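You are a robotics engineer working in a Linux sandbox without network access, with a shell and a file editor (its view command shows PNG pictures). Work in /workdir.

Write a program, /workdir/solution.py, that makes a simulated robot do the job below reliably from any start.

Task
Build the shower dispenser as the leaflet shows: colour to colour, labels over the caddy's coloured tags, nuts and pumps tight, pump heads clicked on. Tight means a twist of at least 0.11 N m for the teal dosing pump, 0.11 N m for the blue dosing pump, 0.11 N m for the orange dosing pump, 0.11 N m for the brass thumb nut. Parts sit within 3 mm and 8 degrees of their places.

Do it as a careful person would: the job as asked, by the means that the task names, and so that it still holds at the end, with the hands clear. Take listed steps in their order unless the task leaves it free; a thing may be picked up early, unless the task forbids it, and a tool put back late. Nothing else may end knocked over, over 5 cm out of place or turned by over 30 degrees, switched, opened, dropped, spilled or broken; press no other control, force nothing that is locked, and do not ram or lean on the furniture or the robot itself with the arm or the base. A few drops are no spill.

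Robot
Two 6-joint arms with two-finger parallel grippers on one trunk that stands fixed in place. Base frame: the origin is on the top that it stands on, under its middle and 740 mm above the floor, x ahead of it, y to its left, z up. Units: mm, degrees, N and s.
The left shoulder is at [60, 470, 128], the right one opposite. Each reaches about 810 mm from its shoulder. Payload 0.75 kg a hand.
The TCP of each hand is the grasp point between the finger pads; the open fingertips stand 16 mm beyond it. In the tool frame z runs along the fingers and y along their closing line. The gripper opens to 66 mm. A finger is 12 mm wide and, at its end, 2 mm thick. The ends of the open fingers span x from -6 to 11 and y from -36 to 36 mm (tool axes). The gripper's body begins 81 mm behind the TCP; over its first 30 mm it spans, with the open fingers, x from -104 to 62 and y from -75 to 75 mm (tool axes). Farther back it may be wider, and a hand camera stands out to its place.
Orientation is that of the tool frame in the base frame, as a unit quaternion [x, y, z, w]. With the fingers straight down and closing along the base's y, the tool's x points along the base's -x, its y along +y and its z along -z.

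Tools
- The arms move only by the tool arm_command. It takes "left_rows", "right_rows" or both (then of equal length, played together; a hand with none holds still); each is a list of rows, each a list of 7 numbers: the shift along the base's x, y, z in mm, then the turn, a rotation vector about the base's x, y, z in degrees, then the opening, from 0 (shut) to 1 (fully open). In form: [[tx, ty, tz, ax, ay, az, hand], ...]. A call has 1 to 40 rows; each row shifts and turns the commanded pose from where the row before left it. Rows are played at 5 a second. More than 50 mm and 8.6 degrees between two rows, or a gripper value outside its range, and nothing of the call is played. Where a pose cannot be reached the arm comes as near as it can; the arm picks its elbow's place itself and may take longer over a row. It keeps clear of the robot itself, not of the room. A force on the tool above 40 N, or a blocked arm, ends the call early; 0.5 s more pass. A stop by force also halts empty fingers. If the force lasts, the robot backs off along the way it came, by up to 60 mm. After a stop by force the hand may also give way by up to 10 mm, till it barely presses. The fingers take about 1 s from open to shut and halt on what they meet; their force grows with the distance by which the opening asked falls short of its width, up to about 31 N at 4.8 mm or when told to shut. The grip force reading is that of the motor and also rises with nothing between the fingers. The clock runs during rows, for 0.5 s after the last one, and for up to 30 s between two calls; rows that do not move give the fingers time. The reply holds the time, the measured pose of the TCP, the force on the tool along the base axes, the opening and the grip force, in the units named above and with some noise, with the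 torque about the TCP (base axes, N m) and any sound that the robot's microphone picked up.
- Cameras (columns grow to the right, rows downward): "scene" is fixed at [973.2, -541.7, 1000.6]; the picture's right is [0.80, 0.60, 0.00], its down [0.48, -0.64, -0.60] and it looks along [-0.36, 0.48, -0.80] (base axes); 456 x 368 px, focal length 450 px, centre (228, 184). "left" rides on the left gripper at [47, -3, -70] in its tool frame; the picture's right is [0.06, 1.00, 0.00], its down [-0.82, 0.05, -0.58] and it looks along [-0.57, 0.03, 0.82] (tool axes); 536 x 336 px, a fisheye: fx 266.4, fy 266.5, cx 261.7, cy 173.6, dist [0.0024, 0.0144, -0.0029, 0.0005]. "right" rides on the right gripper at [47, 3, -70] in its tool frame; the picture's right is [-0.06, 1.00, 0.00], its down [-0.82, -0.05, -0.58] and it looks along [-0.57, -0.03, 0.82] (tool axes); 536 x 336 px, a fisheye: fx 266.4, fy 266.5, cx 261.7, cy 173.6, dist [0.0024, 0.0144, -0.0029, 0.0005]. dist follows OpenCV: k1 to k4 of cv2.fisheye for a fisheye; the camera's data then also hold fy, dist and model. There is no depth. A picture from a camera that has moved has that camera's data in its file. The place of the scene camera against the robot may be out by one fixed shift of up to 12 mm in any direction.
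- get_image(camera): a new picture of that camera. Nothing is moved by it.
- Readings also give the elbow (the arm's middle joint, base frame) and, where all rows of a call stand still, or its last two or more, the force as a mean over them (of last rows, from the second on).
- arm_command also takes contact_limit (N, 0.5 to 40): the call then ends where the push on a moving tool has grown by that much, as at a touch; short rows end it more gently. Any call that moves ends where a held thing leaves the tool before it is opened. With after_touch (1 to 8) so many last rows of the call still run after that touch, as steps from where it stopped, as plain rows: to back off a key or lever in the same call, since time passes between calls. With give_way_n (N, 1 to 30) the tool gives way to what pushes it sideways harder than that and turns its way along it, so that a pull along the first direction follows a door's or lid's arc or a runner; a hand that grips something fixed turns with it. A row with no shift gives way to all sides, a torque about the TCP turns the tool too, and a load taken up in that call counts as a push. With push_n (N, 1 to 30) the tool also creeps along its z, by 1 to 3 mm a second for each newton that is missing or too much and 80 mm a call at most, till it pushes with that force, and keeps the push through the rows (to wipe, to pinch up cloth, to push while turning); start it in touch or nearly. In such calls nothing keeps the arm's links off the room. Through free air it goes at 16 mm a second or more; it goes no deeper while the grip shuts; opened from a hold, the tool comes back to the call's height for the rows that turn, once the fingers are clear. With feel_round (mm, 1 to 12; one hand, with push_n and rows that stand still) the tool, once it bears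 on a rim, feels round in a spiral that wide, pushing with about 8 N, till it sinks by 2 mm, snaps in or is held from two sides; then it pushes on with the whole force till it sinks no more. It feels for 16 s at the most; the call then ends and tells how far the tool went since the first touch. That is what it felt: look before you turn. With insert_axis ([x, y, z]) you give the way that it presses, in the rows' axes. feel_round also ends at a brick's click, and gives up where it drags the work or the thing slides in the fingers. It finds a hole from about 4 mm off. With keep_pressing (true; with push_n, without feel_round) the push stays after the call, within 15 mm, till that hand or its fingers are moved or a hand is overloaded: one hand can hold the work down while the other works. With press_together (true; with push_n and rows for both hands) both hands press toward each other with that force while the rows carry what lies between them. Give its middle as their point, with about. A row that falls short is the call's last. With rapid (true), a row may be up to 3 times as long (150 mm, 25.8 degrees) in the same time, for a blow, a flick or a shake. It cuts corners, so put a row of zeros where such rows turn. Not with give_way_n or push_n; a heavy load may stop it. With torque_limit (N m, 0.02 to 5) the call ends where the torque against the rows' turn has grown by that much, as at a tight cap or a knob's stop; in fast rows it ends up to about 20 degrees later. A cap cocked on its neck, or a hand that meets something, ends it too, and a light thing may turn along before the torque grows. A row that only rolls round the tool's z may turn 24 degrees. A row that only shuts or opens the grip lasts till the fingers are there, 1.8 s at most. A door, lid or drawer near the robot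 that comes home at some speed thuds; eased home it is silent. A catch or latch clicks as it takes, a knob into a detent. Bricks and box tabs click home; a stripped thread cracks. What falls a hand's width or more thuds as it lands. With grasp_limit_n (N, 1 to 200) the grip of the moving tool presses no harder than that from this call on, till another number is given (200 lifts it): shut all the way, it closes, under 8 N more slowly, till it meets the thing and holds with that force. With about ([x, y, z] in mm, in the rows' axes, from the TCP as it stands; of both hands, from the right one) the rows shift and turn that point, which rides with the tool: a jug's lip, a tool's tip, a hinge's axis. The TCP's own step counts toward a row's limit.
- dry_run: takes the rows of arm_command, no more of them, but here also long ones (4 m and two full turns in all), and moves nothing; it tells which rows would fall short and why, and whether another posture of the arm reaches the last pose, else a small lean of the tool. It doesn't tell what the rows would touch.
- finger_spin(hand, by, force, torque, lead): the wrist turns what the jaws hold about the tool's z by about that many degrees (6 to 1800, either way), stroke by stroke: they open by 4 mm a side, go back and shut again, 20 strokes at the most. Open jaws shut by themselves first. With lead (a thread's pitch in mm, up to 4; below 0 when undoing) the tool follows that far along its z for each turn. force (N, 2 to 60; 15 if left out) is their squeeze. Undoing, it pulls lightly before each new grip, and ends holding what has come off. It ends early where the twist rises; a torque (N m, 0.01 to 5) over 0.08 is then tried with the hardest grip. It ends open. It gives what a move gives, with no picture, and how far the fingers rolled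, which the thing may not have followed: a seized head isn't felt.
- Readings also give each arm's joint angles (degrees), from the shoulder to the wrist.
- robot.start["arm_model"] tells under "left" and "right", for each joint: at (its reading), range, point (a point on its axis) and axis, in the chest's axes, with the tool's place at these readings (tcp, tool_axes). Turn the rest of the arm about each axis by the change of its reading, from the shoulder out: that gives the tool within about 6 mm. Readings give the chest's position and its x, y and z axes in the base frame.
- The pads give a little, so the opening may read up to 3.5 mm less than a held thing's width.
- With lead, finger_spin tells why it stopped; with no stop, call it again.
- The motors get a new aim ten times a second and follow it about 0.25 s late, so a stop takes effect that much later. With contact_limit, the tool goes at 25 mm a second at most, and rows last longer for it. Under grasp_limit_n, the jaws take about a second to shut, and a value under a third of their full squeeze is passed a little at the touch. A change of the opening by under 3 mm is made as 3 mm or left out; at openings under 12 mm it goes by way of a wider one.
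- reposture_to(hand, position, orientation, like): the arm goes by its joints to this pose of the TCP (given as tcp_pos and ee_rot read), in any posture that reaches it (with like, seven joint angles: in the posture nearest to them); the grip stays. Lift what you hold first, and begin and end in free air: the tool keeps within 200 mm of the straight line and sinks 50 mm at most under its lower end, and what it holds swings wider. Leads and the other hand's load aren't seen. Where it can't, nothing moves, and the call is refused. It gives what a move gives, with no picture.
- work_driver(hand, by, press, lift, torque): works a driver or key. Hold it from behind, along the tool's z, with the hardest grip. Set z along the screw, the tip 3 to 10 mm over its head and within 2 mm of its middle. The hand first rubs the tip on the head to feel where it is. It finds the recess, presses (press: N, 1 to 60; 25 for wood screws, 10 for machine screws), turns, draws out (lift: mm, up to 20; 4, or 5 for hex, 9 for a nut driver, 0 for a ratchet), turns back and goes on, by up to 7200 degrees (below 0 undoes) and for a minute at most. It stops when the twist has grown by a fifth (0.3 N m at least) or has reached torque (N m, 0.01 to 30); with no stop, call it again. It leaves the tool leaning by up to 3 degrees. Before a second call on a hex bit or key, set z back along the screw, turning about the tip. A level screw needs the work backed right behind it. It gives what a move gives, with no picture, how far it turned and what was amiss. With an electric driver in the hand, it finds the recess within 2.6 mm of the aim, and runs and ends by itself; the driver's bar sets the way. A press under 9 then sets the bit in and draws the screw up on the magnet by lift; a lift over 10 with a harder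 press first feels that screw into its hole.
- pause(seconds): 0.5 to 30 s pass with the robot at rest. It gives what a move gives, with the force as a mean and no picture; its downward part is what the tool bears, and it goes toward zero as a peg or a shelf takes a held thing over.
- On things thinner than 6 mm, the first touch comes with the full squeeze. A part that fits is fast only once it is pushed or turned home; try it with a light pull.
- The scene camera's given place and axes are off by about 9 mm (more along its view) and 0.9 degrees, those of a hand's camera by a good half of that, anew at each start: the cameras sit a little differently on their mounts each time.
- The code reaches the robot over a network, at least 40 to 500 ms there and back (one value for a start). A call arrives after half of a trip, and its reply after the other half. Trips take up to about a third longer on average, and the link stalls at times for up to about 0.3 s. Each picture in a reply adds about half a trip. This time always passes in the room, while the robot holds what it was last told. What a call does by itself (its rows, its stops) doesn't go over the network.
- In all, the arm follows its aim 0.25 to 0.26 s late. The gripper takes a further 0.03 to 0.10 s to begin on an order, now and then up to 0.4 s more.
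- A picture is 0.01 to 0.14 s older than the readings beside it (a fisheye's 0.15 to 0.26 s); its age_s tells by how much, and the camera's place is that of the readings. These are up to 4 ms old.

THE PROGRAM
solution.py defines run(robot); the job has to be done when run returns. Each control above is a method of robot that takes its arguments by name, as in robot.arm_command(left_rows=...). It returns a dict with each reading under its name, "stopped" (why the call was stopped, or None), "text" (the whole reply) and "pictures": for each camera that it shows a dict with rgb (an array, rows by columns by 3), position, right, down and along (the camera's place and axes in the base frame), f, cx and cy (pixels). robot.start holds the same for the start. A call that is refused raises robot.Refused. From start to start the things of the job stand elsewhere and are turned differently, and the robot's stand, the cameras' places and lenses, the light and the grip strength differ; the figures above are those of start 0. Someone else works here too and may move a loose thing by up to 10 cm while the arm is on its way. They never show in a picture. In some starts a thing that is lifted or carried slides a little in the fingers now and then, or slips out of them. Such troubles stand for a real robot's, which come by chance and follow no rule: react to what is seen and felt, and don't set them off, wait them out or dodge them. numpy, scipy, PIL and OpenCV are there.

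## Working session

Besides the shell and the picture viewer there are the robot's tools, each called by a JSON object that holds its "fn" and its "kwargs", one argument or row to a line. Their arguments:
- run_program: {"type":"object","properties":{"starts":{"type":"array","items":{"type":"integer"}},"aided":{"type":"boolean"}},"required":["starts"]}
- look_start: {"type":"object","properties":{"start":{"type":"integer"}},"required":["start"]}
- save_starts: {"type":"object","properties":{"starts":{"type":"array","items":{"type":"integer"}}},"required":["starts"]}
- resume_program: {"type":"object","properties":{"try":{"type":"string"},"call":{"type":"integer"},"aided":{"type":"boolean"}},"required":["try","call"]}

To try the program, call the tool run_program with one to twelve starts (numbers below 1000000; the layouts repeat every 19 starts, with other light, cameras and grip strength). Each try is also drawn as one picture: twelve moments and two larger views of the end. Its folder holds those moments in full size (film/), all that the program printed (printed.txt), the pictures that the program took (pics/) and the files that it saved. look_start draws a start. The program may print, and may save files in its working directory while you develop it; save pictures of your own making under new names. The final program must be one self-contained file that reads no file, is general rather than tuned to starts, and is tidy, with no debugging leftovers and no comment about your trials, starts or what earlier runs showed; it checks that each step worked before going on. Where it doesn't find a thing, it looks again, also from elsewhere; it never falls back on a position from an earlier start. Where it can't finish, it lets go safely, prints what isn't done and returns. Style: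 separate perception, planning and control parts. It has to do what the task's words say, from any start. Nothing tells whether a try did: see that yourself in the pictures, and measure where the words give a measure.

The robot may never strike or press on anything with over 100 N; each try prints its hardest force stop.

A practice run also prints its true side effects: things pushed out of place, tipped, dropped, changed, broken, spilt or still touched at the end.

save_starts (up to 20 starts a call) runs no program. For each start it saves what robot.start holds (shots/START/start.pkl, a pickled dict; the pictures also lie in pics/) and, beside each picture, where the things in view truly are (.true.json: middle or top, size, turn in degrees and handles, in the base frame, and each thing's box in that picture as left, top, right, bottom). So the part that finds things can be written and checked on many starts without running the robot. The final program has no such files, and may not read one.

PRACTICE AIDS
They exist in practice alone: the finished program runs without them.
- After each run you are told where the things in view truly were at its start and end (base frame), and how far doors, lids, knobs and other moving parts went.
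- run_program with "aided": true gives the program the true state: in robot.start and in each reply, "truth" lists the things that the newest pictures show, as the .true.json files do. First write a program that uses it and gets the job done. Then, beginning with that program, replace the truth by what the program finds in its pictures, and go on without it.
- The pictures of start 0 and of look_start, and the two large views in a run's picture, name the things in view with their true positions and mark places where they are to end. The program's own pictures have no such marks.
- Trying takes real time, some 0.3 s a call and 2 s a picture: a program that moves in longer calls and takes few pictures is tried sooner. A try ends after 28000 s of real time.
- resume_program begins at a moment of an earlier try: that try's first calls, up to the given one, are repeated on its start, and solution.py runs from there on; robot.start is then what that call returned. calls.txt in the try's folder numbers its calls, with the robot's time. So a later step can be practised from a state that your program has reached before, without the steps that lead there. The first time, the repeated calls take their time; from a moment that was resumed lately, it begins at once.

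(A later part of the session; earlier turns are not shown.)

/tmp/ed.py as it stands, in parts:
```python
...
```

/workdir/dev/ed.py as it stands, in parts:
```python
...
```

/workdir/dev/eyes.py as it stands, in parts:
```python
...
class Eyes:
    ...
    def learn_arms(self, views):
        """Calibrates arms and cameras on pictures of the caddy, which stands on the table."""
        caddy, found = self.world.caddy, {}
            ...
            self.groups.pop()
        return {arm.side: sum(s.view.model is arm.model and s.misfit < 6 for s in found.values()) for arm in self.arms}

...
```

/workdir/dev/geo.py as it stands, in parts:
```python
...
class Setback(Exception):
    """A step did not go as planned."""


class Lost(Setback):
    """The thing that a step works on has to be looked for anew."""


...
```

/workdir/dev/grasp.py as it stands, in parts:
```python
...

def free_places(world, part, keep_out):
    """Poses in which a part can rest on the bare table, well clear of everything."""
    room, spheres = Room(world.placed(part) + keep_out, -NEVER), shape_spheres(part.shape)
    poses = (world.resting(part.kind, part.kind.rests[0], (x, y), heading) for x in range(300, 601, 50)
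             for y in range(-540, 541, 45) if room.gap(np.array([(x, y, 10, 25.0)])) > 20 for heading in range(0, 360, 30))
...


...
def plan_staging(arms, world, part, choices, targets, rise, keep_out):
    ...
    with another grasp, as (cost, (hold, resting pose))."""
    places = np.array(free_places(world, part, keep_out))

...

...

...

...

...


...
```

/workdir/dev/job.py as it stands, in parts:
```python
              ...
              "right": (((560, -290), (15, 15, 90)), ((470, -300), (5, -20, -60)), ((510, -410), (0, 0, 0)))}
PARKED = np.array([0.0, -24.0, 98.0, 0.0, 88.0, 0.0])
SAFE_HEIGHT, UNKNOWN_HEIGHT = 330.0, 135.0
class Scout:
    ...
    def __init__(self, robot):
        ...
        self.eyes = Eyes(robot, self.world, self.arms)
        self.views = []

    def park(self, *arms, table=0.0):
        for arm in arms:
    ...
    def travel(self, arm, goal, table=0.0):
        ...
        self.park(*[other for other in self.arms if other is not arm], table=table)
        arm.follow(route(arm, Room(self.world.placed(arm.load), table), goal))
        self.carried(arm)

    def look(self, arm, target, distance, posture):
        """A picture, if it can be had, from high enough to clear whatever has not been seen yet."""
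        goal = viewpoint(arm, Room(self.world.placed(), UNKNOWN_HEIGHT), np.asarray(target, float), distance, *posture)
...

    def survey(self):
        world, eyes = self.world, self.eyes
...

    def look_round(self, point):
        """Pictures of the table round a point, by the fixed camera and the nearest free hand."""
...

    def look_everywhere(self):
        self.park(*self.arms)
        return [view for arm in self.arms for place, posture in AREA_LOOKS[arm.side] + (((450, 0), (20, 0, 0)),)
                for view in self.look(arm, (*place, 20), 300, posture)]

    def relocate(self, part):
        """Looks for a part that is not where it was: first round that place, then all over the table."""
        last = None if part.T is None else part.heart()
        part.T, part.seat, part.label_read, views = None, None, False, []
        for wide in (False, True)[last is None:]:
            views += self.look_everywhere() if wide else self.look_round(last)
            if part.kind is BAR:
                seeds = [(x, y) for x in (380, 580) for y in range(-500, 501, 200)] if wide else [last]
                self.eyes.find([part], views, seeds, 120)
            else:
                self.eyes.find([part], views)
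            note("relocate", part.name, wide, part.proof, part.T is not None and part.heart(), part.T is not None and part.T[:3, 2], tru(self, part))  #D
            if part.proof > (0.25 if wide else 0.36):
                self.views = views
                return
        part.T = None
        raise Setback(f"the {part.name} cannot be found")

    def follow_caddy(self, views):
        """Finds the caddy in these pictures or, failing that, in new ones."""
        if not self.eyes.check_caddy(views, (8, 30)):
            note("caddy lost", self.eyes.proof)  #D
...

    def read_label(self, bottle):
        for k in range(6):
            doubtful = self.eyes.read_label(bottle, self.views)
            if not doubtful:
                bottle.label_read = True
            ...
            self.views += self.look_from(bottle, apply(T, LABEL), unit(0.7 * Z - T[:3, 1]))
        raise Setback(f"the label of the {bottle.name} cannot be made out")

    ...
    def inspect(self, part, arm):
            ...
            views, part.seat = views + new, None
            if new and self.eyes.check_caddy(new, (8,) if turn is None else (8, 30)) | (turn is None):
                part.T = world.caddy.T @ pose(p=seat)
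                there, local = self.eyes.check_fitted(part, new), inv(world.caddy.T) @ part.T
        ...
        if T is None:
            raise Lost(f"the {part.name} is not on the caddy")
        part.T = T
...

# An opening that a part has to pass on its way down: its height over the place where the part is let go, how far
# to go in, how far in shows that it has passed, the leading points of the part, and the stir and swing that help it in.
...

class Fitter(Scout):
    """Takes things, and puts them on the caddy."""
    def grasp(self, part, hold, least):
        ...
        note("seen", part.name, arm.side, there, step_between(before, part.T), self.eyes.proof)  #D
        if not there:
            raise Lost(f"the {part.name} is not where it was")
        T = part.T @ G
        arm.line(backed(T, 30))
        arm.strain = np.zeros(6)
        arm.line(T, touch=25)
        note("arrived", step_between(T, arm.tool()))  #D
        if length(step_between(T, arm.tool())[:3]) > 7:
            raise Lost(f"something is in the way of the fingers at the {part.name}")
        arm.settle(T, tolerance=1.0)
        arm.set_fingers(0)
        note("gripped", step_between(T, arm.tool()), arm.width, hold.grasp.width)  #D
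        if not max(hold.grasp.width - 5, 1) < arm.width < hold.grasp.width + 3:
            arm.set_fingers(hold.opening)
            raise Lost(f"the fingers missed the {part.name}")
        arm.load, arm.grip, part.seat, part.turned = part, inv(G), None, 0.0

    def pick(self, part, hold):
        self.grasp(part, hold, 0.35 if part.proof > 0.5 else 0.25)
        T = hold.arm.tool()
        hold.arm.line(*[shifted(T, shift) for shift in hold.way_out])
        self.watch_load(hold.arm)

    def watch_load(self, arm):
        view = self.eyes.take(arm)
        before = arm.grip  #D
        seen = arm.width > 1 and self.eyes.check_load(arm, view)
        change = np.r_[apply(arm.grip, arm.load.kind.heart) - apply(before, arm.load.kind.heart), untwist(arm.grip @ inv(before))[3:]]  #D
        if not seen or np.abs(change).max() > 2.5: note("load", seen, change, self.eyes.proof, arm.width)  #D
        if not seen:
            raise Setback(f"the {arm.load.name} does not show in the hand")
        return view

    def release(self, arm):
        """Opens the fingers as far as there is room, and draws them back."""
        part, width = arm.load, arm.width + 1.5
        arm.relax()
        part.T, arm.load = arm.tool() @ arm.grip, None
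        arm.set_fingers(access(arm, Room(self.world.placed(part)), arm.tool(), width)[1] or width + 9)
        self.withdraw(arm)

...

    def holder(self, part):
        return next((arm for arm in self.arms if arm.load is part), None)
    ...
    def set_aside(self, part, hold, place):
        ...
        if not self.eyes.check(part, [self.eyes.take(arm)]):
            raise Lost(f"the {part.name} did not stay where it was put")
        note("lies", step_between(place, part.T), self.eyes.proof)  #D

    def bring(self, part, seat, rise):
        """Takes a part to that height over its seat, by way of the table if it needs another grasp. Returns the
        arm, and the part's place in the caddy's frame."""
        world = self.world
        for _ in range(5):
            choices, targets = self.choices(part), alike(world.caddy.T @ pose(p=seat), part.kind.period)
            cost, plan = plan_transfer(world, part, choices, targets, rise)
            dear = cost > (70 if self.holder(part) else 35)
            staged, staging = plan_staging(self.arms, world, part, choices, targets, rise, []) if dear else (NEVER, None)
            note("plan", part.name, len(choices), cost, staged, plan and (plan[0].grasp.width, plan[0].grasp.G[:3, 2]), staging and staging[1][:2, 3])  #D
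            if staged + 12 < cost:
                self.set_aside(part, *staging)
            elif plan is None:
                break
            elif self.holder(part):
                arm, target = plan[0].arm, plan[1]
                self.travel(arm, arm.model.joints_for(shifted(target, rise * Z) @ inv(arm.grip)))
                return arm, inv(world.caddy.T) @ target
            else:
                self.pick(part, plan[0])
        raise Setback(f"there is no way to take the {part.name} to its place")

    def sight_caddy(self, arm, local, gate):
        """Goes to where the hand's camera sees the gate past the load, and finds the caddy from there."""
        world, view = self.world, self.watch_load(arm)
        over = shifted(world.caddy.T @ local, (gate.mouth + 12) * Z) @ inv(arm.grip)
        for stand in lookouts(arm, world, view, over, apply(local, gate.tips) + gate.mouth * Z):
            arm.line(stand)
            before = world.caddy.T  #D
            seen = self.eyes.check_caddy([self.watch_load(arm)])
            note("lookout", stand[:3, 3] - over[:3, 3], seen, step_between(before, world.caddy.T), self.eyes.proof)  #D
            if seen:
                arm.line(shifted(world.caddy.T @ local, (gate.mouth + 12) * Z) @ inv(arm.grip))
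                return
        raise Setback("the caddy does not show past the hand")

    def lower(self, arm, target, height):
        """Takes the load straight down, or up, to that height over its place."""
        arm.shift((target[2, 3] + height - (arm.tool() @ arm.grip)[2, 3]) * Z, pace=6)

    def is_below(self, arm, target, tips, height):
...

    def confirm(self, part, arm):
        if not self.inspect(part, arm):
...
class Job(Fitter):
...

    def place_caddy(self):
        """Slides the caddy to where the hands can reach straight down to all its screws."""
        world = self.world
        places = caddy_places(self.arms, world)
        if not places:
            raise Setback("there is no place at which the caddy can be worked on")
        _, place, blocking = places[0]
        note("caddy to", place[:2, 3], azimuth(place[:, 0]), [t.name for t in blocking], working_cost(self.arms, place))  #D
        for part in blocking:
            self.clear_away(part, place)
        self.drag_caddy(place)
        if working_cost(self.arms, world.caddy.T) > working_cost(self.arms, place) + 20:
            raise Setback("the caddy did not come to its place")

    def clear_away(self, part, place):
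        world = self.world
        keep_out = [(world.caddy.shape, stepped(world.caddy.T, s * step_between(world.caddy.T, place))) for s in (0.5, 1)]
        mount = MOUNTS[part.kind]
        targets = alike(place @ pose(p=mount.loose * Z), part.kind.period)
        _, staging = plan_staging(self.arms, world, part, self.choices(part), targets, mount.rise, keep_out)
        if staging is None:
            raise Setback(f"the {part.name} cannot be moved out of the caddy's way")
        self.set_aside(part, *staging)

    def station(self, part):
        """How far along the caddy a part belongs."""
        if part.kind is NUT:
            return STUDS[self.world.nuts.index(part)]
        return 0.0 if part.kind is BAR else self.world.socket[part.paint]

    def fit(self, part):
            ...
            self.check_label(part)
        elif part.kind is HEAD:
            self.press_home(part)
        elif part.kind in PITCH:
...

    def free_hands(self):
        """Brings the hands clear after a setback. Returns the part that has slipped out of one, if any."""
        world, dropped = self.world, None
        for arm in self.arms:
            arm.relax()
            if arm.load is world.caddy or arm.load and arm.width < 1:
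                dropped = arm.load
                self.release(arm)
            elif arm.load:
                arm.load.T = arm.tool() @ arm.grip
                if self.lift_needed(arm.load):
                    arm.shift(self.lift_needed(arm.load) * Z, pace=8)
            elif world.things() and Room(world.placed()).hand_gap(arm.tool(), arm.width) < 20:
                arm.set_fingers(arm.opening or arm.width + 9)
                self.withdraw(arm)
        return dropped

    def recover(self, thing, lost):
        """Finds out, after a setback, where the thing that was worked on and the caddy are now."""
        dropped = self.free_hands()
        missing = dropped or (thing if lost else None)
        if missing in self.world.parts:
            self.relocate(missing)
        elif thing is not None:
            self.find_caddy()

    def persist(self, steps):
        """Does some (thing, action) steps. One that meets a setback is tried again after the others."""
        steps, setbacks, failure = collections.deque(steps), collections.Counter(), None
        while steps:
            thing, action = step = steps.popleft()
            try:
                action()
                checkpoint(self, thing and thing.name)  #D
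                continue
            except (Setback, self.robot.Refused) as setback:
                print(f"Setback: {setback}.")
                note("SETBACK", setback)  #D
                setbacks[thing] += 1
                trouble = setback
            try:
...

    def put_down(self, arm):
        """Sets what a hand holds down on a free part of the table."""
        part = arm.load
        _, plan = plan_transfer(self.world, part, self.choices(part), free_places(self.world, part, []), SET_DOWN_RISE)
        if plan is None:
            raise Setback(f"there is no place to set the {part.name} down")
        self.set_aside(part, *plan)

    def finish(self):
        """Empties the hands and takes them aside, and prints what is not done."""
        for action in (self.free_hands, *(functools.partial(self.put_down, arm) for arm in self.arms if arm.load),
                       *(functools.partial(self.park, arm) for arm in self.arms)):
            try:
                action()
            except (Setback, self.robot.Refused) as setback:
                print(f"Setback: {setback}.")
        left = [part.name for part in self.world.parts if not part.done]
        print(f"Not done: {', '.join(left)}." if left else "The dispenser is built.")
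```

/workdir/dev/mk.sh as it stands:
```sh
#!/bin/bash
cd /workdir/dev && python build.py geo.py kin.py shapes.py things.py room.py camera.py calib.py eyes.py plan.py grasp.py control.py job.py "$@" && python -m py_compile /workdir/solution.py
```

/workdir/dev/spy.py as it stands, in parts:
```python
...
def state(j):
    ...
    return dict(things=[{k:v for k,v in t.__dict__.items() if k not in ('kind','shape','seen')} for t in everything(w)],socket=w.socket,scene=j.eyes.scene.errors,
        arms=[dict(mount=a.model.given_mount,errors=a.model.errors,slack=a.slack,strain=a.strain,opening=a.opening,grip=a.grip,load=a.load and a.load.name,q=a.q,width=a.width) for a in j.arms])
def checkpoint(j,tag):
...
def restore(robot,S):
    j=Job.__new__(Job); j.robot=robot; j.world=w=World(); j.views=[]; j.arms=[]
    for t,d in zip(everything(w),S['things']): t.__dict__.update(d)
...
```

```bash
cd /workdir/dev; cat > /tmp/e1.py <<'EOF'
from ed import *
sub('geo.py','''    """A step did not go as planned."""


class Lost(Setback):
    """The thing that a step works on has to be looked for anew."""
''','''    """A step did not go as planned; lost is the thing, if any, that has to be looked for anew."""

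    def __init__(self, message, lost=None):
        super().__init__(message)
        self.lost = lost
''')
f='job.py'
sub(f,'''PARKED = np.array''','''# Where the search for a large thing begins, and how far round that it goes.
FIRST_SEARCH = {CADDY: ([(470, 0)], 160), LEAFLET: ([(190, 0)], 160), PARTS_TRAY: ([(510, 320)], 130),
                BOTTLE_TRAY: ([(510, -320)], 130), BAR: ([(510, -400)], 110)}
WIDE_SEARCH = ([(x, y) for x in (380, 580) for y in range(-500, 501, 200)], 120)
PARKED = np.array''')
sub(f,'''        self.views = []

    def park''','''        self.views, self.sweeps = [], 0

    def park''')
sub(f,'''        arm.follow(route(arm, Room(self.world.placed(arm.load), table), goal))
        self.carried(arm)
''','''        arm.follow(route(arm, Room(self.world.placed(arm.load), table), goal))
        self.carried(arm)
        if np.abs(arm.q - goal).max() > 4:
            raise Setback(f"the {arm.side} arm did not arrive")
''')
block(f,'    def survey(self):','    def look_round(','''    def search(self, things, views, wide=False):
        """Finds things in pictures: the large ones by their outlines, the others by their colours."""
        for thing in (thing for thing in things if thing.kind in FIRST_SEARCH and thing.kind is not BAR):
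            self.eyes.find([thing], views, *(WIDE_SEARCH if wide else FIRST_SEARCH[thing.kind]))
        self.eyes.find([thing for thing in things if thing.kind is BOTTLE], views)
        if self.world.bar in things:
            self.eyes.find([self.world.bar], views, *(WIDE_SEARCH if wide else FIRST_SEARCH[BAR]))
        self.eyes.find([thing for thing in things if thing.kind in (PUMP, HEAD, NUT)], views)

    def survey(self):
        """Looks over the whole table, calibrates arms and cameras on what it sees, and finds everything."""
        world, eyes = self.world, self.eyes
        self.rise_and_park()
        views = [eyes.take()]
        self.search([world.caddy], views)
        if world.caddy.T is None:
            self.search([world.caddy], views + self.look_everywhere(), wide=True)
        if world.caddy.T is None:
            raise Setback("the caddy cannot be found")
        for arm in self.arms:
            for posture in CADDY_LOOKS:
                views += self.look(arm, world.caddy.heart(), 240, posture)
            for place, posture in AREA_LOOKS[arm.side]:
                views += self.look(arm, (*place, 20), 300, posture)
        eyes.learn_fingers(views)
        if not eyes.learn_arms(views):
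            raise Setback("the caddy does not show well enough to calibrate the arms on it")
        rest = [world.leaflet] + world.trays + world.parts
        self.search(rest, views)
        note("surveyed", [(t.name, round(t.proof, 2)) for t in [world.caddy] + rest if t.proof < 0.4])  #D
        if any(thing.T is None for thing in rest):
            views += self.look_everywhere()
            self.search([thing for thing in rest if thing.T is None], views, wide=True)
        eyes.learn_from_parts(views)
        self.views = views

''')
block(f,'    def look_everywhere(self):','    def follow_caddy(','''    def look_everywhere(self):
        """Pictures of the whole table, each time from other sides."""
        self.park(*self.arms)
        self.sweeps += 1
        return [view for arm in self.arms for place, (outward, sideways, roll) in AREA_LOOKS[arm.side] + (((450, 0), (20, 0, 0)),)
                for view in self.look(arm, (*place, 20), 300, (outward, sideways, wrap(roll + 110 * self.sweeps, 300)))]

    def relocate(self, part):
        """Looks for a part that is not where it was: first round that place, then all over the table."""
        last = None if part.T is None else part.heart()
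        part.T, part.seat, part.label_read, views = None, None, False, []
        for wide in (False, True)[last is None:]:
            views += self.look_everywhere() if wide else self.look_round(last)
            self.eyes.check_caddy(views)
            if part.kind is BAR and not wide:
                self.eyes.find([part], views, [last], 120)
            else:
                self.search([part], views, wide)
            note("relocate", part.name, wide, part.proof, part.T is not None and part.heart(), part.T is not None and part.T[:3, 2], tru(self, part))  #D
            if part.proof > (0.25 if wide else 0.36):
                self.views = views
                return
        part.T = None
        raise Setback(f"the {part.name} cannot be found")

''')
sub(f,'''    def read_label(self, bottle):
        for k in range(6):''','''    def read_label(self, bottle):
        if bottle.T is None:
            self.relocate(bottle)
        for k in range(6):''')
sub(f,'''        raise Setback(f"the label of the {bottle.name} cannot be made out")''','''        raise Setback(f"the label of the {bottle.name} cannot be made out", bottle)''')
sub(f,'''            if new and self.eyes.check_caddy(new, (8,) if turn is None else (8, 30)) | (turn is None):
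''','''            caddy_shows = bool(new) and self.eyes.check_caddy(new, (8,) if turn is None else (8, 30))
            if caddy_shows or turn is None:
''')
sub(f,'''raise Lost(f"the {part.name} is not on the caddy")''','''raise Setback(f"the {part.name} is not on the caddy", part)''')
block(f,'# An opening that a part has','class Fitter','''# How a part lay in the fingers when it was gripped, whether it stood upright then, and the fingers' width.
Taken = collections.namedtuple("Taken", "grip level width")
# An opening that a part has to pass on its way down: its height over the place where the part is let go, how far
# to go in, how far in shows that it has passed, the leading points of the part, and the stir and swing that help it in.
Gate = collections.namedtuple("Gate", "mouth depth passed tips stir swing")
# How a part goes on: its heights on the caddy when let go and when home, the rise from which it is let down, how far
# the aim is pressed on at the end, and the gates.
Mount = collections.namedtuple("Mount", "loose home rise press gates")
MOUNTS = {
    BOTTLE: Mount(SOCKET_FLOOR, SOCKET_FLOOR, 40, 4, [Gate(19.3, 9, 4, [0 * Z], 4.5, 2)]),
    BAR: Mount(BAR_SEAT, BAR_SEAT, 40, 3, [Gate(20, 11, 5.5, [x * X for x in STUDS], 4.5, 1.3)]),
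    NUT: Mount(BAR_TOP + 6, BAR_TOP, 28, 2, [Gate(6, 7.5, 2.8, [0 * Z], 4.5, 0)]),
    PUMP: Mount(123, 117, 110, 3, [Gate(93.2, 35, 15, [-TUBE_LENGTH * Z], 0, 0), Gate(7, 9, 3.2, [0 * Z], 4, 0)]),
    HEAD: Mount(153, 147, 26, 5, [Gate(2.4, 5, None, [0 * Z], 3, 0)])}
PITCH = {NUT: 1.0, PUMP: 3.0}
TIGHT = 0.13


''')
block(f,'        if not there:\n            raise Lost(f"the {part.name} is not where it was")','    def release(self, arm):','''        if not there:
            raise Setback(f"the {part.name} is not where it was", part)
        T = part.T @ G
        arm.line(backed(T, 30))
        arm.strain = np.zeros(6)
        arm.line(T, touch=25)
        miss = length(T[:3, 3] - arm.tool()[:3, 3])
        note("arrived", step_between(T, arm.tool()))  #D
        if miss > 7:
            raise Setback(f"something is in the way of the fingers at the {part.name}", part)
        if miss > 3:
            arm.line(T, pace=8)
        across_it = T[:3, 1] * (T[:3, 1] @ (T[:3, 3] - arm.tool()[:3, 3]))
        arm.settle(pose(T[:3, :3], arm.tool()[:3, 3] + across_it), tolerance=1.0, rounds=0)
        # The closing fingers centre and align the part between them, and leave the rest of their miss as it is.
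        grip = twist(untwist(inv(arm.tool()) @ T) * (1, 0, 1, 0, 1, 0)) @ inv(G)
        arm.set_fingers(0)
        note("gripped", step_between(T, arm.tool()), arm.width, hold.grasp.width)  #D
        if not max(hold.grasp.width - 5, 1) < arm.width < hold.grasp.width + 3:
            arm.set_fingers(hold.opening)
            raise Setback(f"the fingers missed the {part.name}", part)
        arm.load, arm.grip, arm.taken = part, grip, Taken(grip, upright(part.T) and part.kind is not BAR, arm.width)
        part.seat, part.turned, part.needs_regrasp = None, 0.0, False

    def pick(self, part, hold):
        self.grasp(part, hold, 0.35 if part.proof > 0.5 else 0.25)
        T = hold.arm.tool()
        hold.arm.line(*[shifted(T, shift) for shift in hold.way_out])
        self.watch_load(hold.arm)

    def watch_load(self, arm, trust=1.0):
        """Sees how the load lies in the fingers now, and returns the picture."""
        part, view = arm.load, self.eyes.take(arm)
        if arm.width < 1:
            raise Setback(f"the {part.name} has slipped out of the fingers")
        before = arm.grip  #D
        seen = self.eyes.check_load(arm, view, trust)
        part.needs_regrasp |= not seen and abs(arm.width - arm.taken.width) > 2
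        change = np.r_[apply(arm.grip, arm.load.kind.heart) - apply(before, arm.load.kind.heart), untwist(arm.grip @ inv(before))[3:]]  #D
        if not seen or np.abs(change).max() > 2: note("load", seen, change, self.eyes.proof, arm.width)  #D
        return view

''')
sub(f,'''            raise Lost(f"the {part.name} did not stay where it was put")''','''            raise Setback(f"the {part.name} did not stay where it was put", part)''')
block(f,'    def bring(self, part, seat, rise):','    def confirm(','''    def bring(self, part, seat, rise):
        """Takes a part to that height over its seat, by way of the table if it needs another grasp. Returns the
        arm, and the part's place in the caddy's frame."""
        world = self.world
        for _ in range(6):
            arm, choices, targets = self.holder(part), self.choices(part), alike(world.caddy.T @ pose(p=seat), part.kind.period)
            cost, plan = plan_transfer(world, part, choices, targets, rise)
            cost += 1000 if arm and part.needs_regrasp else 0
            staged, staging = NEVER, None
            if cost > (70 if arm else 35):
                staged, staging = plan_staging(self.arms, world, part, choices, targets, rise, [])
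            note("plan", part.name, len(choices), cost, staged, plan and (plan[0].arm.side, plan[0].grasp.width, plan[0].grasp.G[:3, 2]), staging and (staging[0].arm.side, staging[0].grasp.width, staging[1][:2, 3]))  #D
            if staged + 12 < cost:
                self.set_aside(part, *staging)
            elif plan is None and arm:
                self.put_down(arm)
            elif plan is None:
                break
            elif arm:
                self.travel(arm, arm.model.joints_for(shifted(plan[1], rise * Z) @ inv(arm.grip)))
                return arm, inv(world.caddy.T) @ plan[1]
            else:
                self.pick(part, plan[0])
        raise Setback(f"there is no way to take the {part.name} to its place")

    def sight_caddy(self, arm, local, gate, attempt):
        """Goes to where the hand's camera sees the gate past the load, and finds the caddy from there."""
        world, view = self.world, self.watch_load(arm)
        over = shifted(world.caddy.T @ local, (gate.mouth + 16) * Z) @ inv(arm.grip)
        stands = collections.deque(lookouts(arm, world, view, over, apply(local, gate.tips) + gate.mouth * Z))
        stands.rotate(-attempt)
        for stand in stands:
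            arm.line(stand)
            before = world.caddy.T  #D
            seen = self.eyes.check_caddy([self.watch_load(arm)])
            note("lookout", stand[:3, 3] - over[:3, 3], seen, step_between(before, world.caddy.T), self.eyes.proof)  #D
            if seen:
                return
        if not arm.load.setbacks:
            raise Setback("the caddy does not show past the hand")

    def lower(self, arm, target, height):
        """Takes the load straight down, or up, to that height over its place."""
        arm.shift((target[2, 3] + height - (arm.tool() @ arm.grip)[2, 3]) * Z, pace=6)

    def is_below(self, arm, target, tips, height):
        """Whether these points of the load have come down to that height over their places."""
        self.watch_load(arm, 1.35)
        off = apply(arm.load.T, tips) - apply(target, tips)
        note("below?", off[:, 2].max(), height, off[:, :2], arm.force[2], tru(self, arm.load))  #D
        return off[:, 2].max() < height and np.abs(off[:, :2]).max() < 9

    def snaps_on(self, arm, point):
        """Pushes a held head down on its stem. Tells whether it has snapped on, or sits so firmly that the fingers slide."""
        before = apply(arm.grip, HEAD.heart)
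        arm.push(33, point)
        if "snap" not in arm.heard:
            self.watch_load(arm)
        note("snap?", arm.heard, apply(arm.grip, HEAD.heart) - before, tru(self, arm.load))  #D
        return "snap" in arm.heard or length(apply(arm.grip, HEAD.heart) - before) > 3

    def enter(self, arm, local, gate, sighted):
        """Takes the load down through a gate. Where it catches, it is lifted and aimed anew, a little to one side."""
        part, span = arm.load, max(50, np.abs(gate.tips)[:, 0].max())
        for attempt in range(4):
            if not sighted:
                self.sight_caddy(arm, local, gate, attempt)
            target, point = self.world.caddy.T @ local, apply(arm.grip, np.mean(gate.tips, 0))
            aside = 1.5 * rz(120 * attempt) @ X * bool(attempt)
            high, middle, low = (shifted(target, aside + (gate.mouth + up) * Z) @ inv(arm.grip) for up in (19, 11, 5))
            arm.line(*([] if arm.model.joints_for(high) is None else [high]), middle, pace=8)
            arm.settle(middle, point, 1.5, span)
            if gate.stir:
                self.lower(arm, target, gate.mouth + 5)
                arm.settle(low, point, span=span, rounds=0)
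                note("settled", arm.tries, step_between(low @ arm.grip, arm.tool() @ arm.grip), tru(self, arm.load))  #D
                free = (arm.tool() @ arm.grip)[2, 3] - target[2, 3] - gate.mouth
                arm.stir(max(free, 0), gate.depth, gate.stir, gate.swing, point)
            else:
                self.lower(arm, target, gate.mouth - gate.depth)
            if self.snaps_on(arm, point) if part.kind is HEAD else self.is_below(arm, target, gate.tips, gate.mouth - gate.passed):
                return target
            arm.relax()
            self.lower(arm, target, gate.mouth + 18)
            if sighted:
                self.eyes.check_caddy([self.watch_load(arm)])
        part.needs_regrasp = True
        raise Setback(f"the {part.name} does not go on")

    def put_on(self, part, x):
        """Puts a part on the caddy, that far along it, and sees that it sits there."""
        mount = MOUNTS[part.kind]
        if part.kind is BOTTLE and not part.label_read:
            self.read_label(part)
        arm, local = self.bring(part, (x, 0, mount.loose), mount.rise)
        arm.heard = ""
        for gate in mount.gates:
            target = self.enter(arm, local, gate, gate is not mount.gates[0])
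        if gate.depth < gate.mouth:
            self.lower(arm, target, -mount.press)
            if not self.is_below(arm, target, gate.tips, 4):
                arm.stir(0, 3, 2, gate.swing, apply(arm.grip, np.mean(gate.tips, 0)))
        part.clicked = part.kind is HEAD and "snap" in arm.heard
        self.release(arm)
        part.seat = np.array([x, 0, mount.home if part.clicked else mount.loose])
        part.T = self.world.caddy.T @ pose(p=part.seat)
        self.confirm(part, arm)

''')
sub(f,'''    def holder(self, part):''','''    def put_down(self, arm):
        """Sets what a hand holds down on a free part of the table."""
        part = arm.load
        for rest in part.kind.rests:
            places = free_places(self.world, part, rest, [])
            plan = places and plan_transfer(self.world, part, self.choices(part), places, SET_DOWN_RISE)[1]
            if plan:
                return self.set_aside(part, *plan)
        raise Setback(f"there is no place to set the {part.name} down")

    def holder(self, part):''')
block(f,'    def place_caddy(self):','    def station(','''    def place_caddy(self):
        """Slides the caddy to where the hands can reach straight down to all its screws."""
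        world = self.world
        places = caddy_places(self.arms, world)
        if not places:
            raise Setback("there is no place at which the caddy can be worked on")
        _, place, blocking = places[0]
        hemmed = [part for part in hemmed_in(self.arms, world, place) if part not in blocking]
        note("caddy to", place[:2, 3], azimuth(place[:, 0]), [t.name for t in blocking], [t.name for t in hemmed], working_cost(self.arms, place))  #D
        for part in blocking + hemmed:
            if not self.clear_away(part, place) and part in blocking:
                raise Setback(f"the {part.name} cannot be moved out of the caddy's way")
        self.drag_caddy(place)
        if working_cost(self.arms, world.caddy.T) > working_cost(self.arms, place) + 20:
            raise Setback("the caddy did not come to its place")

    def clear_away(self, part, place):
        """Sets a part down where it is well clear of the caddy on its way to that place; tells whether it could."""
        world, mount = self.world, MOUNTS[part.kind]
        keep_out = world.built_at(place) + [(world.caddy.shape, stepped(world.caddy.T, step_between(world.caddy.T, place) / 2))]
        targets = alike(place @ pose(p=(self.station(part), 0, mount.loose)), part.kind.period)
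        _, staging = plan_staging(self.arms, world, part, self.choices(part), targets, mount.rise, keep_out)
        note("clear", part.name, _, staging and (staging[0].arm.side, staging[0].grasp.width, staging[1][:2, 3]))  #D
        if staging:
            self.set_aside(part, *staging)
        return bool(staging)

''')
sub(f,'''        return 0.0 if part.kind is BAR else self.world.socket[part.paint]''','''        return self.world.socket.get(part.paint, 0.0)''')
sub(f,'''        elif part.kind is HEAD:
            self.press_home(part)''','''        elif part.kind is HEAD and not part.clicked:
            self.press_home(part)''')
block(f,'    def free_hands(self):','    def finish(self):','''    def free_hands(self):
        """Brings the hands clear after a setback. Returns the part that has slipped out of one, if any."""
        world, dropped = self.world, None
        for arm in self.arms:
            arm.relax()
            if arm.load:
                arm.set_fingers(0)
            if arm.load is world.caddy or arm.load and arm.width < 1:
                dropped = arm.load
                self.release(arm)
            elif arm.load:
                arm.load.T = arm.tool() @ arm.grip
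                if self.lift_needed(arm.load):
                    arm.shift(self.lift_needed(arm.load) * Z, pace=8)
            elif Room(world.placed()).hand_gap(arm.tool(), arm.width) < 20:
                arm.set_fingers(arm.opening or arm.width + 9)
                self.withdraw(arm)
        return dropped

    def recover(self, lost):
        """Finds out, after a setback, where the caddy and a part that was lost are now."""
        missing = self.free_hands() or lost
        if missing in self.world.parts:
            self.relocate(missing)
        elif self.world.caddy.T is not None:
            self.find_caddy()

    def attempt(self, action, *arguments):
        """Does something, and returns the setback that it meets, if any."""
        try:
            action(*arguments)
        except (Setback, self.robot.Refused) as trouble:
            print(f"Setback: {trouble}.")
            note("SETBACK", trouble)  #D
            return trouble if isinstance(trouble, Setback) else Setback(str(trouble))
        return None

    def work_on(self, thing, action):
        """Does a step, with hands that hold nothing else and the caddy within their reach."""
        for arm in self.arms:
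            if arm.load not in (None, thing):
                self.put_down(arm)
        action(thing)

    def persist(self, action, things):
        """Does the same step for some things. One that meets a setback is tried again after the others."""
        waiting, failure = collections.deque(things), None
        for thing in things:
            thing.setbacks = 0
        while waiting:
            thing = waiting.popleft()
            trouble = self.attempt(self.work_on, thing, action)
            if trouble is None:
                checkpoint(self, thing.name)  #D
                continue
            thing.setbacks += 1
            self.attempt(self.recover, trouble.lost)
            if thing.setbacks >= self.TRIES:
                failure = trouble
            elif self.holder(thing) or thing.seat is not None:
                waiting.appendleft(thing)
            else:
                waiting.append(thing)
        if failure:
            raise failure

    def build(self):
        world = self.world
        if world.caddy.T is None:  #R
            self.persist(lambda _: self.survey(), [world.caddy])
        if not world.socket:  #R
            self.persist(self.read_label, world.bottles)
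            self.persist(lambda _: self.place_caddy(), [world.caddy])
            self.persist(lambda _: self.read_tags(), [world.caddy])
        for parts in (world.bottles, [world.bar], world.nuts, world.pumps, world.heads):
            self.persist(self.fit, [part for part in parts if not part.done])

''')
block(f,'    def finish(self):',None,'''    def finish(self):
        """Empties the hands and takes them aside, and prints what is not done."""
        self.attempt(self.free_hands)
        for arm in self.arms:
            if arm.load:
                self.attempt(self.put_down, arm)
            self.attempt(self.park, arm)
        left = [part.name for part in self.world.parts if not part.done]
        print(f"Not done: {', '.join(left)}." if left else "The dispenser is built.")
''')
sub('grasp.py','''def free_places(world, part, keep_out):
    """Poses in which a part can rest on the bare table, well clear of everything."""''','''def free_places(world, part, rest, keep_out):
    """Poses in which a part can rest like this on the bare table, well clear of everything."""''')
sub('grasp.py','world.resting(part.kind, part.kind.rests[0], (x, y), heading) for x','world.resting(part.kind, rest, (x, y), heading) for x')
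sub('grasp.py','places = np.array(free_places(world, part, keep_out))','places = np.array(free_places(world, part, part.kind.rests[0], keep_out))')
sub('eyes.py','''        return {arm.side: sum(s.view.model is arm.model and s.misfit < 6 for s in found.values()) for arm in self.arms}''','''        note("arms", [sum(s.view.model is arm.model and s.misfit < 6 for s in found.values()) for arm in self.arms])  #D
        return all(sum(s.view.model is arm.model and s.misfit < 6 for s in found.values()) >= 2 for arm in self.arms)''')
sub('eyes.py','''"""Calibrates arms and cameras on pictures of the caddy, which stands on the table."""''','''"""Calibrates arms and cameras on pictures of the caddy, which stands on the table; tells whether enough of them served."""''')
sub('spy.py','grip=a.grip,load','grip=a.grip,taken=a.taken and tuple(a.taken),load')
sub('spy.py',"a.strain=d.get('strain',np.zeros(6));","a.strain=d.get('strain',np.zeros(6)); a.taken=Taken(*d['taken']) if d.get('taken') else d['grip'] is not None and Taken(d['grip'],False,d['width']) or None;")
sub('spy.py',"j.views=[]; j.arms=[]","j.views=[]; j.sweeps=0; j.arms=[]")
EOF
python /tmp/e1.py; grep -n "Lost" *.py | grep -v old; cat tg1.py tw1.py; cat kin.py calib.py
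```

```text
from tw1 import *
def desc(c,t,t0):
    if t is None: return f'NONE'
    t=t[0]
    G=t.grasp.G; lean=angle_between(G[:3,2],-Z)*np.sign(G[2,0]+1e-9)
    return f'{t.arm.side[0]}{c:.0f}/{lean:.0f}'+('*' if len(t.way_out)>1 else '')+(f'w{t.grasp.width:.0f}' if t.grasp.width<20 or 43<t.grasp.width<44 else '')+('n' if t.opening-t.grasp.width<10 else '')+(f'({time.time()-t0:.0f}s)' if time.time()-t0>5 else '')
for i in map(int,sys.argv[1:] if __name__=="__main__" else []):
    j,V=world(i); w=j.world; arms=j.arms; t0=time.time()
    if w.caddy.T[1,0]<0: w.caddy.T=w.caddy.T@pose(rz(180))
    P=caddy_places(arms,w); c,T,bl=P[0]; out=f'{i} {c:.0f} {T[:2,3]} {azimuth(T[:,0]):.0f} {[b.name for b in bl]} {time.time()-t0:.0f}s'; t0=time.time()
    out+=' C:'+desc(*plan_transfer(w,w.caddy,holds(arms,w,w.caddy,0),[T],0),t0); w.put_caddy(T)
    seats=[(b,(x,0,8),40) for b,x in zip(w.bottles,SOCKETS)]+[(w.bar,(0,0,110),38)]+[(n,(x,0,122),28) for n,x in zip(w.nuts,STUDS)]+[(b,(x,0,123),105) for b,x in zip(w.pumps,SOCKETS)]+[(b,(x,0,153),26) for b,x in zip(w.heads,SOCKETS)]
    for p,seat,rise in seats:
        t0=time.time(); H=holds(arms,w,p); A=alike(T@pose(p=seat),p.kind.period); c,t=plan_transfer(w,p,H,A,rise); out+=' '+desc(c,t,t0)
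        if c>30:
            c,t=plan_staging(arms,w,p,H,A,rise,[]); out+='>'+desc(c,t,t0)+(str(t[1][:2,3].round().astype(int).tolist()).replace(' ','') if t else f'[{len(H)}]')
        if p in (w.bottles[2],w.bar,w.nuts[1],w.pumps[2]): out+=' |'
        p.seat=np.array(seat)-(8*Z if p.kind in (NUT,PUMP) else 0); w.put_caddy(T)
    print(out,flush=True)
from cache1 import *
def world(i):
    j,V=calibrated(i); w,e=j.world,j.eyes; f=f'/tmp/c/w{i}.pkl'; A=[w.caddy,w.leaflet]+w.trays+w.parts
    if os.path.exists(f):
        for t,T in zip(A,pickle.load(open(f,'rb'))): t.T=T
    else:
        e.find([w.leaflet],V,[(190,0)],160); e.find([w.trays[0]],V,[(510,320)],130); e.find([w.trays[1]],V,[(510,-320)],130)
        e.find(w.bottles,V); e.find([w.bar],V,[(510,-400)],110); e.find(w.pumps+w.heads+w.nuts,V)
        print(i,[len(e.read_label(b,V)) for b in w.bottles],[round(wrap(azimuth(b.T[:,0])-[t for t in start_truth(i) if t['name']==NAMES[b.name]][0]['yaw'])) for b in w.bottles]); e.read_tags(V); print('  ',w.socket)
        pickle.dump([t.T for t in A],open(f,'wb'))
    return j,V
if __name__=='__main__':
    for i in map(int,sys.argv[1:]): world(i)
from geo import *
# ======================================================================================
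# Kinematics
# ======================================================================================

SIDES = ("left", "right")
SIGN = {"left": -1.0, "right": 1.0}
SHOULDER = {"left": np.array([60.0, 470.0, 128.0]), "right": np.array([60.0, -470.0, 128.0])}
UPPER_ARM = np.array([59.5, 0.0, 300.0])
FOREARM, HAND = 300.0, 199.8
JOINT_LOW = np.array([-150.0, -90.0, 17.0, -125.0, -100.0, -173.0])
JOINT_HIGH = np.array([150.0, 69.0, 168.0, 125.0, 122.0, 173.0])
FULL_OPENING = 66.0


def chain(side, q):
    """Tool pose, joint axes and a point on each axis, for six joint angles."""
    s, shoulder = SIGN[side], SHOULDER[side]
    turret = rz(s * q[0])
    elbow = shoulder + turret @ ry(q[1]) @ UPPER_ARM
    forearm = turret @ ry(q[1] + q[2])
    wrist = elbow + FOREARM * forearm[:, 2]
    fork = forearm @ rz(s * q[3])
    R = fork @ ry(q[4]) @ rz(s * q[5])
    axes = np.array([s * Z, turret[:, 1], turret[:, 1], s * forearm[:, 2], fork[:, 1], s * R[:, 2]])
    return pose(R, wrist + HAND * R[:, 2]), axes, np.array([shoulder, shoulder, elbow, wrist, wrist, wrist])


def fk(side, q):
    return chain(side, q)[0]


def jacobian(side, q, point=(0, 0, 0)):
    """Shift of a point on the tool (mm) and turn of the tool (degrees) for each degree of each joint."""
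    T, axes, points = chain(side, q)
    return np.vstack([np.radians(np.cross(axes, apply(T, point) - points)).T, axes.T])


def weight_torques(side, q):
    """Torque (N m) that the arm's own weight puts on each joint."""
    T, axes, points = chain(side, q)
    masses = [(points[1:3].mean(0), 0.8, 2), (points[2:4].mean(0), 0.75, 3), (apply(T, (-10, 0, -120)), 0.9, 6)]
    torques = np.zeros(6)
    for centre, mass, joints in masses:
        lever = (centre - points[:joints]) / 1000
        torques[:joints] += 9.81 * mass * (lever[:, 0] * axes[:joints, 1] - lever[:, 1] * axes[:joints, 0])
    return torques


def ik(side, T):
    """Joint angles for a tool pose, or a stack of them, with the elbow up and the wrist bent back only where it
    has to be; not-a-number where it is out of reach."""
    s = SIGN[side]
    x, y, z = np.moveaxis(T[..., :3, 3] - HAND * T[..., :3, 2] - SHOULDER[side], -1, 0)
    upper, crank = length(UPPER_ARM), math.atan2(UPPER_ARM[0], UPPER_ARM[2])
    c = (x * x + y * y + z * z - upper ** 2 - FOREARM ** 2) / (2 * upper * FOREARM)
    bend = np.arccos(np.where(np.abs(c) > 1, np.nan, c))
    lean = np.arctan2(np.hypot(x, y), z) - np.arctan2(FOREARM * np.sin(bend), upper + FOREARM * c)
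    heading, pitch = np.arctan2(y, x)[..., None], (lean + bend)[..., None]
    outward = np.cos(heading) * T[..., 0, :3] + np.sin(heading) * T[..., 1, :3]
    across = np.cos(heading) * T[..., 1, 2:3] - np.sin(heading) * T[..., 0, 2:3]
    under = np.cos(pitch) * outward - np.sin(pitch) * T[..., 2, :3]
    along = np.sin(pitch) * outward + np.cos(pitch) * T[..., 2, :3]
    q = np.degrees(np.stack([s * heading[..., 0], lean - crank, bend + crank, s * np.arctan2(across[..., 0], under[..., 2]),
                             np.arccos(along[..., 2].clip(-1, 1)), s * np.arctan2(along[..., 1], -along[..., 0])], -1))
    return np.where(np.abs(q[..., 3:4]) > 152, q * (1, 1, 1, 1, -1, 1) - np.sign(q) * (0, 0, 0, 180, 0, 180), q)


def within_limits(q, margin=0.0):
    """Whether joint angles are within their ranges and the wrist is not straight."""
    return np.all((q > JOINT_LOW + margin) & (q < JOINT_HIGH - margin), axis=-1) & (np.abs(q[..., 4]) > 9 + margin)


def joints_near(side, T, q):
    """Joint angles that give the pose T, found from angles close to them."""
    q = np.array(q, float)
    scale = np.array([1, 1, 1, 4, 4, 4.0])
    for _ in range(4):
        J = jacobian(side, q) * scale[:, None]
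        q += np.linalg.solve(J.T @ J + 0.003 * np.eye(6), J.T @ (step_between(fk(side, q), T) * scale))
    return q
from camera import *
# ======================================================================================
# Perception: where hands, cameras and things truly are
# ======================================================================================


class ArmModel:
    """Turns joint readings into true poses. Its errors are the joints' offsets, their flex under weight, a twist of
    the shoulder, the lengths of the two long links, and a twist of the camera on its mount."""

    SIGMA = np.r_[1.5, 1.5, 2, 3, 3, 5,  1e-3, 0.03, 0.15, 0.3, 0.3, 0.4,  4, 4, 2, 0.2, 0.2, 1e-3,  1, 1,
                  4, 4, 7, 0.4, 0.4, 0.4]

    def __init__(self, side, mount):
        self.side, self.given_mount = side, mount
        self.errors = np.zeros(len(self.SIGMA))

    def tool(self, q, errors=None, weight=None):
        e = self.errors if errors is None else errors
        weight = weight_torques(self.side, q) if weight is None else weight
        T, _, points = chain(self.side, q + e[:6] + e[6:12] * weight)
        T = shifted(T, e[18] * unit(points[2] - points[1]) + e[19] * unit(points[3] - points[2]) - points[0])
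        return shifted(twist(e[12:18]) @ T, points[0])

    def mount(self, errors=None):
        return self.given_mount @ twist((self.errors if errors is None else errors)[20:])

    def camera(self, view, errors=None):
        return self.tool(view.joints, errors, view.weight) @ self.mount(errors)

    def rough_joints(self, T):
        """Joint readings for a tool pose, or a stack of them, leaving out the smaller errors."""
        shoulder = pose(p=SHOULDER[self.side])
        return ik(self.side, shoulder @ inv(shoulder @ twist(self.errors[12:18])) @ T) - self.errors[:6]

    def joints_for(self, T):
        """Joint readings at which the tool truly has the pose T; None if it is out of reach."""
        q = self.rough_joints(T)
        for _ in range(2 if within_limits(q) else 0):
            q += np.linalg.solve(jacobian(self.side, q), step_between(self.tool(q), T))
        return q if within_limits(q) else None


class SceneModel:
    """The fixed camera; its errors are a twist of its given place."""

    SIGMA = np.array([10, 10, 15, 0.8, 0.8, 0.8])

    def __init__(self):
        self.errors = np.zeros(6)

    def camera(self, view, errors=None):
        return view.given @ twist(self.errors if errors is None else errors)


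def small_twists(poses):
    turns = poses[:, [2, 0, 1], [1, 2, 0]] - poses[:, [1, 2, 0], [2, 0, 1]]
    return np.c_[poses[:, :3, 3], np.degrees(turns / 2)]


def calibrate(models, groups):
    """Sets the models' errors so that all sightings agree, and returns the things' poses. A group is (guess, sigma,
    sightings) of one thing that stood still; without a guess, the sightings are of the fingers."""
    sizes = [len(m.errors) for m in models] + [6] * len(groups)
    spans = [slice(end - size, end) for size, end in zip(sizes, np.cumsum(sizes))]
    sigma = np.concatenate([m.SIGMA for m in models] + [s for _, s, _ in groups])
    x = np.concatenate([m.errors for m in models] + [np.zeros(6 * len(groups))])
    links = [(s, guess, spans[models.index(s.view.model)], span, s.equations(0.25, 0.08))
             for (guess, _, seen), span in zip(groups, spans[len(models):]) for s in seen]
    for tolerance in (1000, 100, 30, 10, 5, 4, 4):
        H, g, eyes = np.diag(1 / sigma ** 2), x / sigma ** 2, {}
        for s, guess, own, thing, (A, b) in links:
            model, key = s.view.model, (id(s.view), guess is None)
            if key not in eyes:
                nudged = x[own] + 0.01 * np.eye(len(x[own]) + 1, len(x[own]), -1)
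                eyes[key] = np.array([inv(model.mount(e) if guess is None else model.camera(s.view, e)) for e in nudged])
            seen = eyes[key] if guess is None else eyes[key] @ guess @ twist(x[thing])
            r = A @ untwist(inv(s.T) @ seen[0]) - b
            J = np.zeros((6, len(x)))
            J[:, own] = A @ small_twists(inv(seen[0]) @ seen[1:]).T / 0.01
            J[:, thing] = 0 if guess is None else A
            s.misfit = length(r)
            weight = 1 / (1 + r @ r / tolerance ** 2)
            H, g = H + weight * J.T @ J, g + weight * J.T @ r
        x -= np.linalg.solve(H, g)
    for model, span in zip(models, spans):
        model.errors = x[span]
    return [None if guess is None else guess @ twist(x[span]) for (guess, _, _), span in zip(groups, spans[len(models):])]


def fuse(guess, sigma, sightings):
    """The pose of a thing, believed to lie within sigma of the guess, from sightings by cameras of known place."""
    T, prior = guess, precision(sigma)
    equations = [s.equations(*s.view.doubt) for s in sightings]
    for tolerance in (100, 10, 4, 4):
        H, g = prior.copy(), prior @ untwist(inv(guess) @ T)
        for s, (A, b) in zip(sightings, equations):
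            r = A @ untwist(inv(s.view.camera @ s.T) @ T) - b
            s.misfit = length(r)
            weight = 1 / (1 + r @ r / tolerance ** 2)
            H, g = H + weight * A.T @ A, g + weight * A.T @ r
        T = T @ twist(-np.linalg.solve(H, g))
    return T
```

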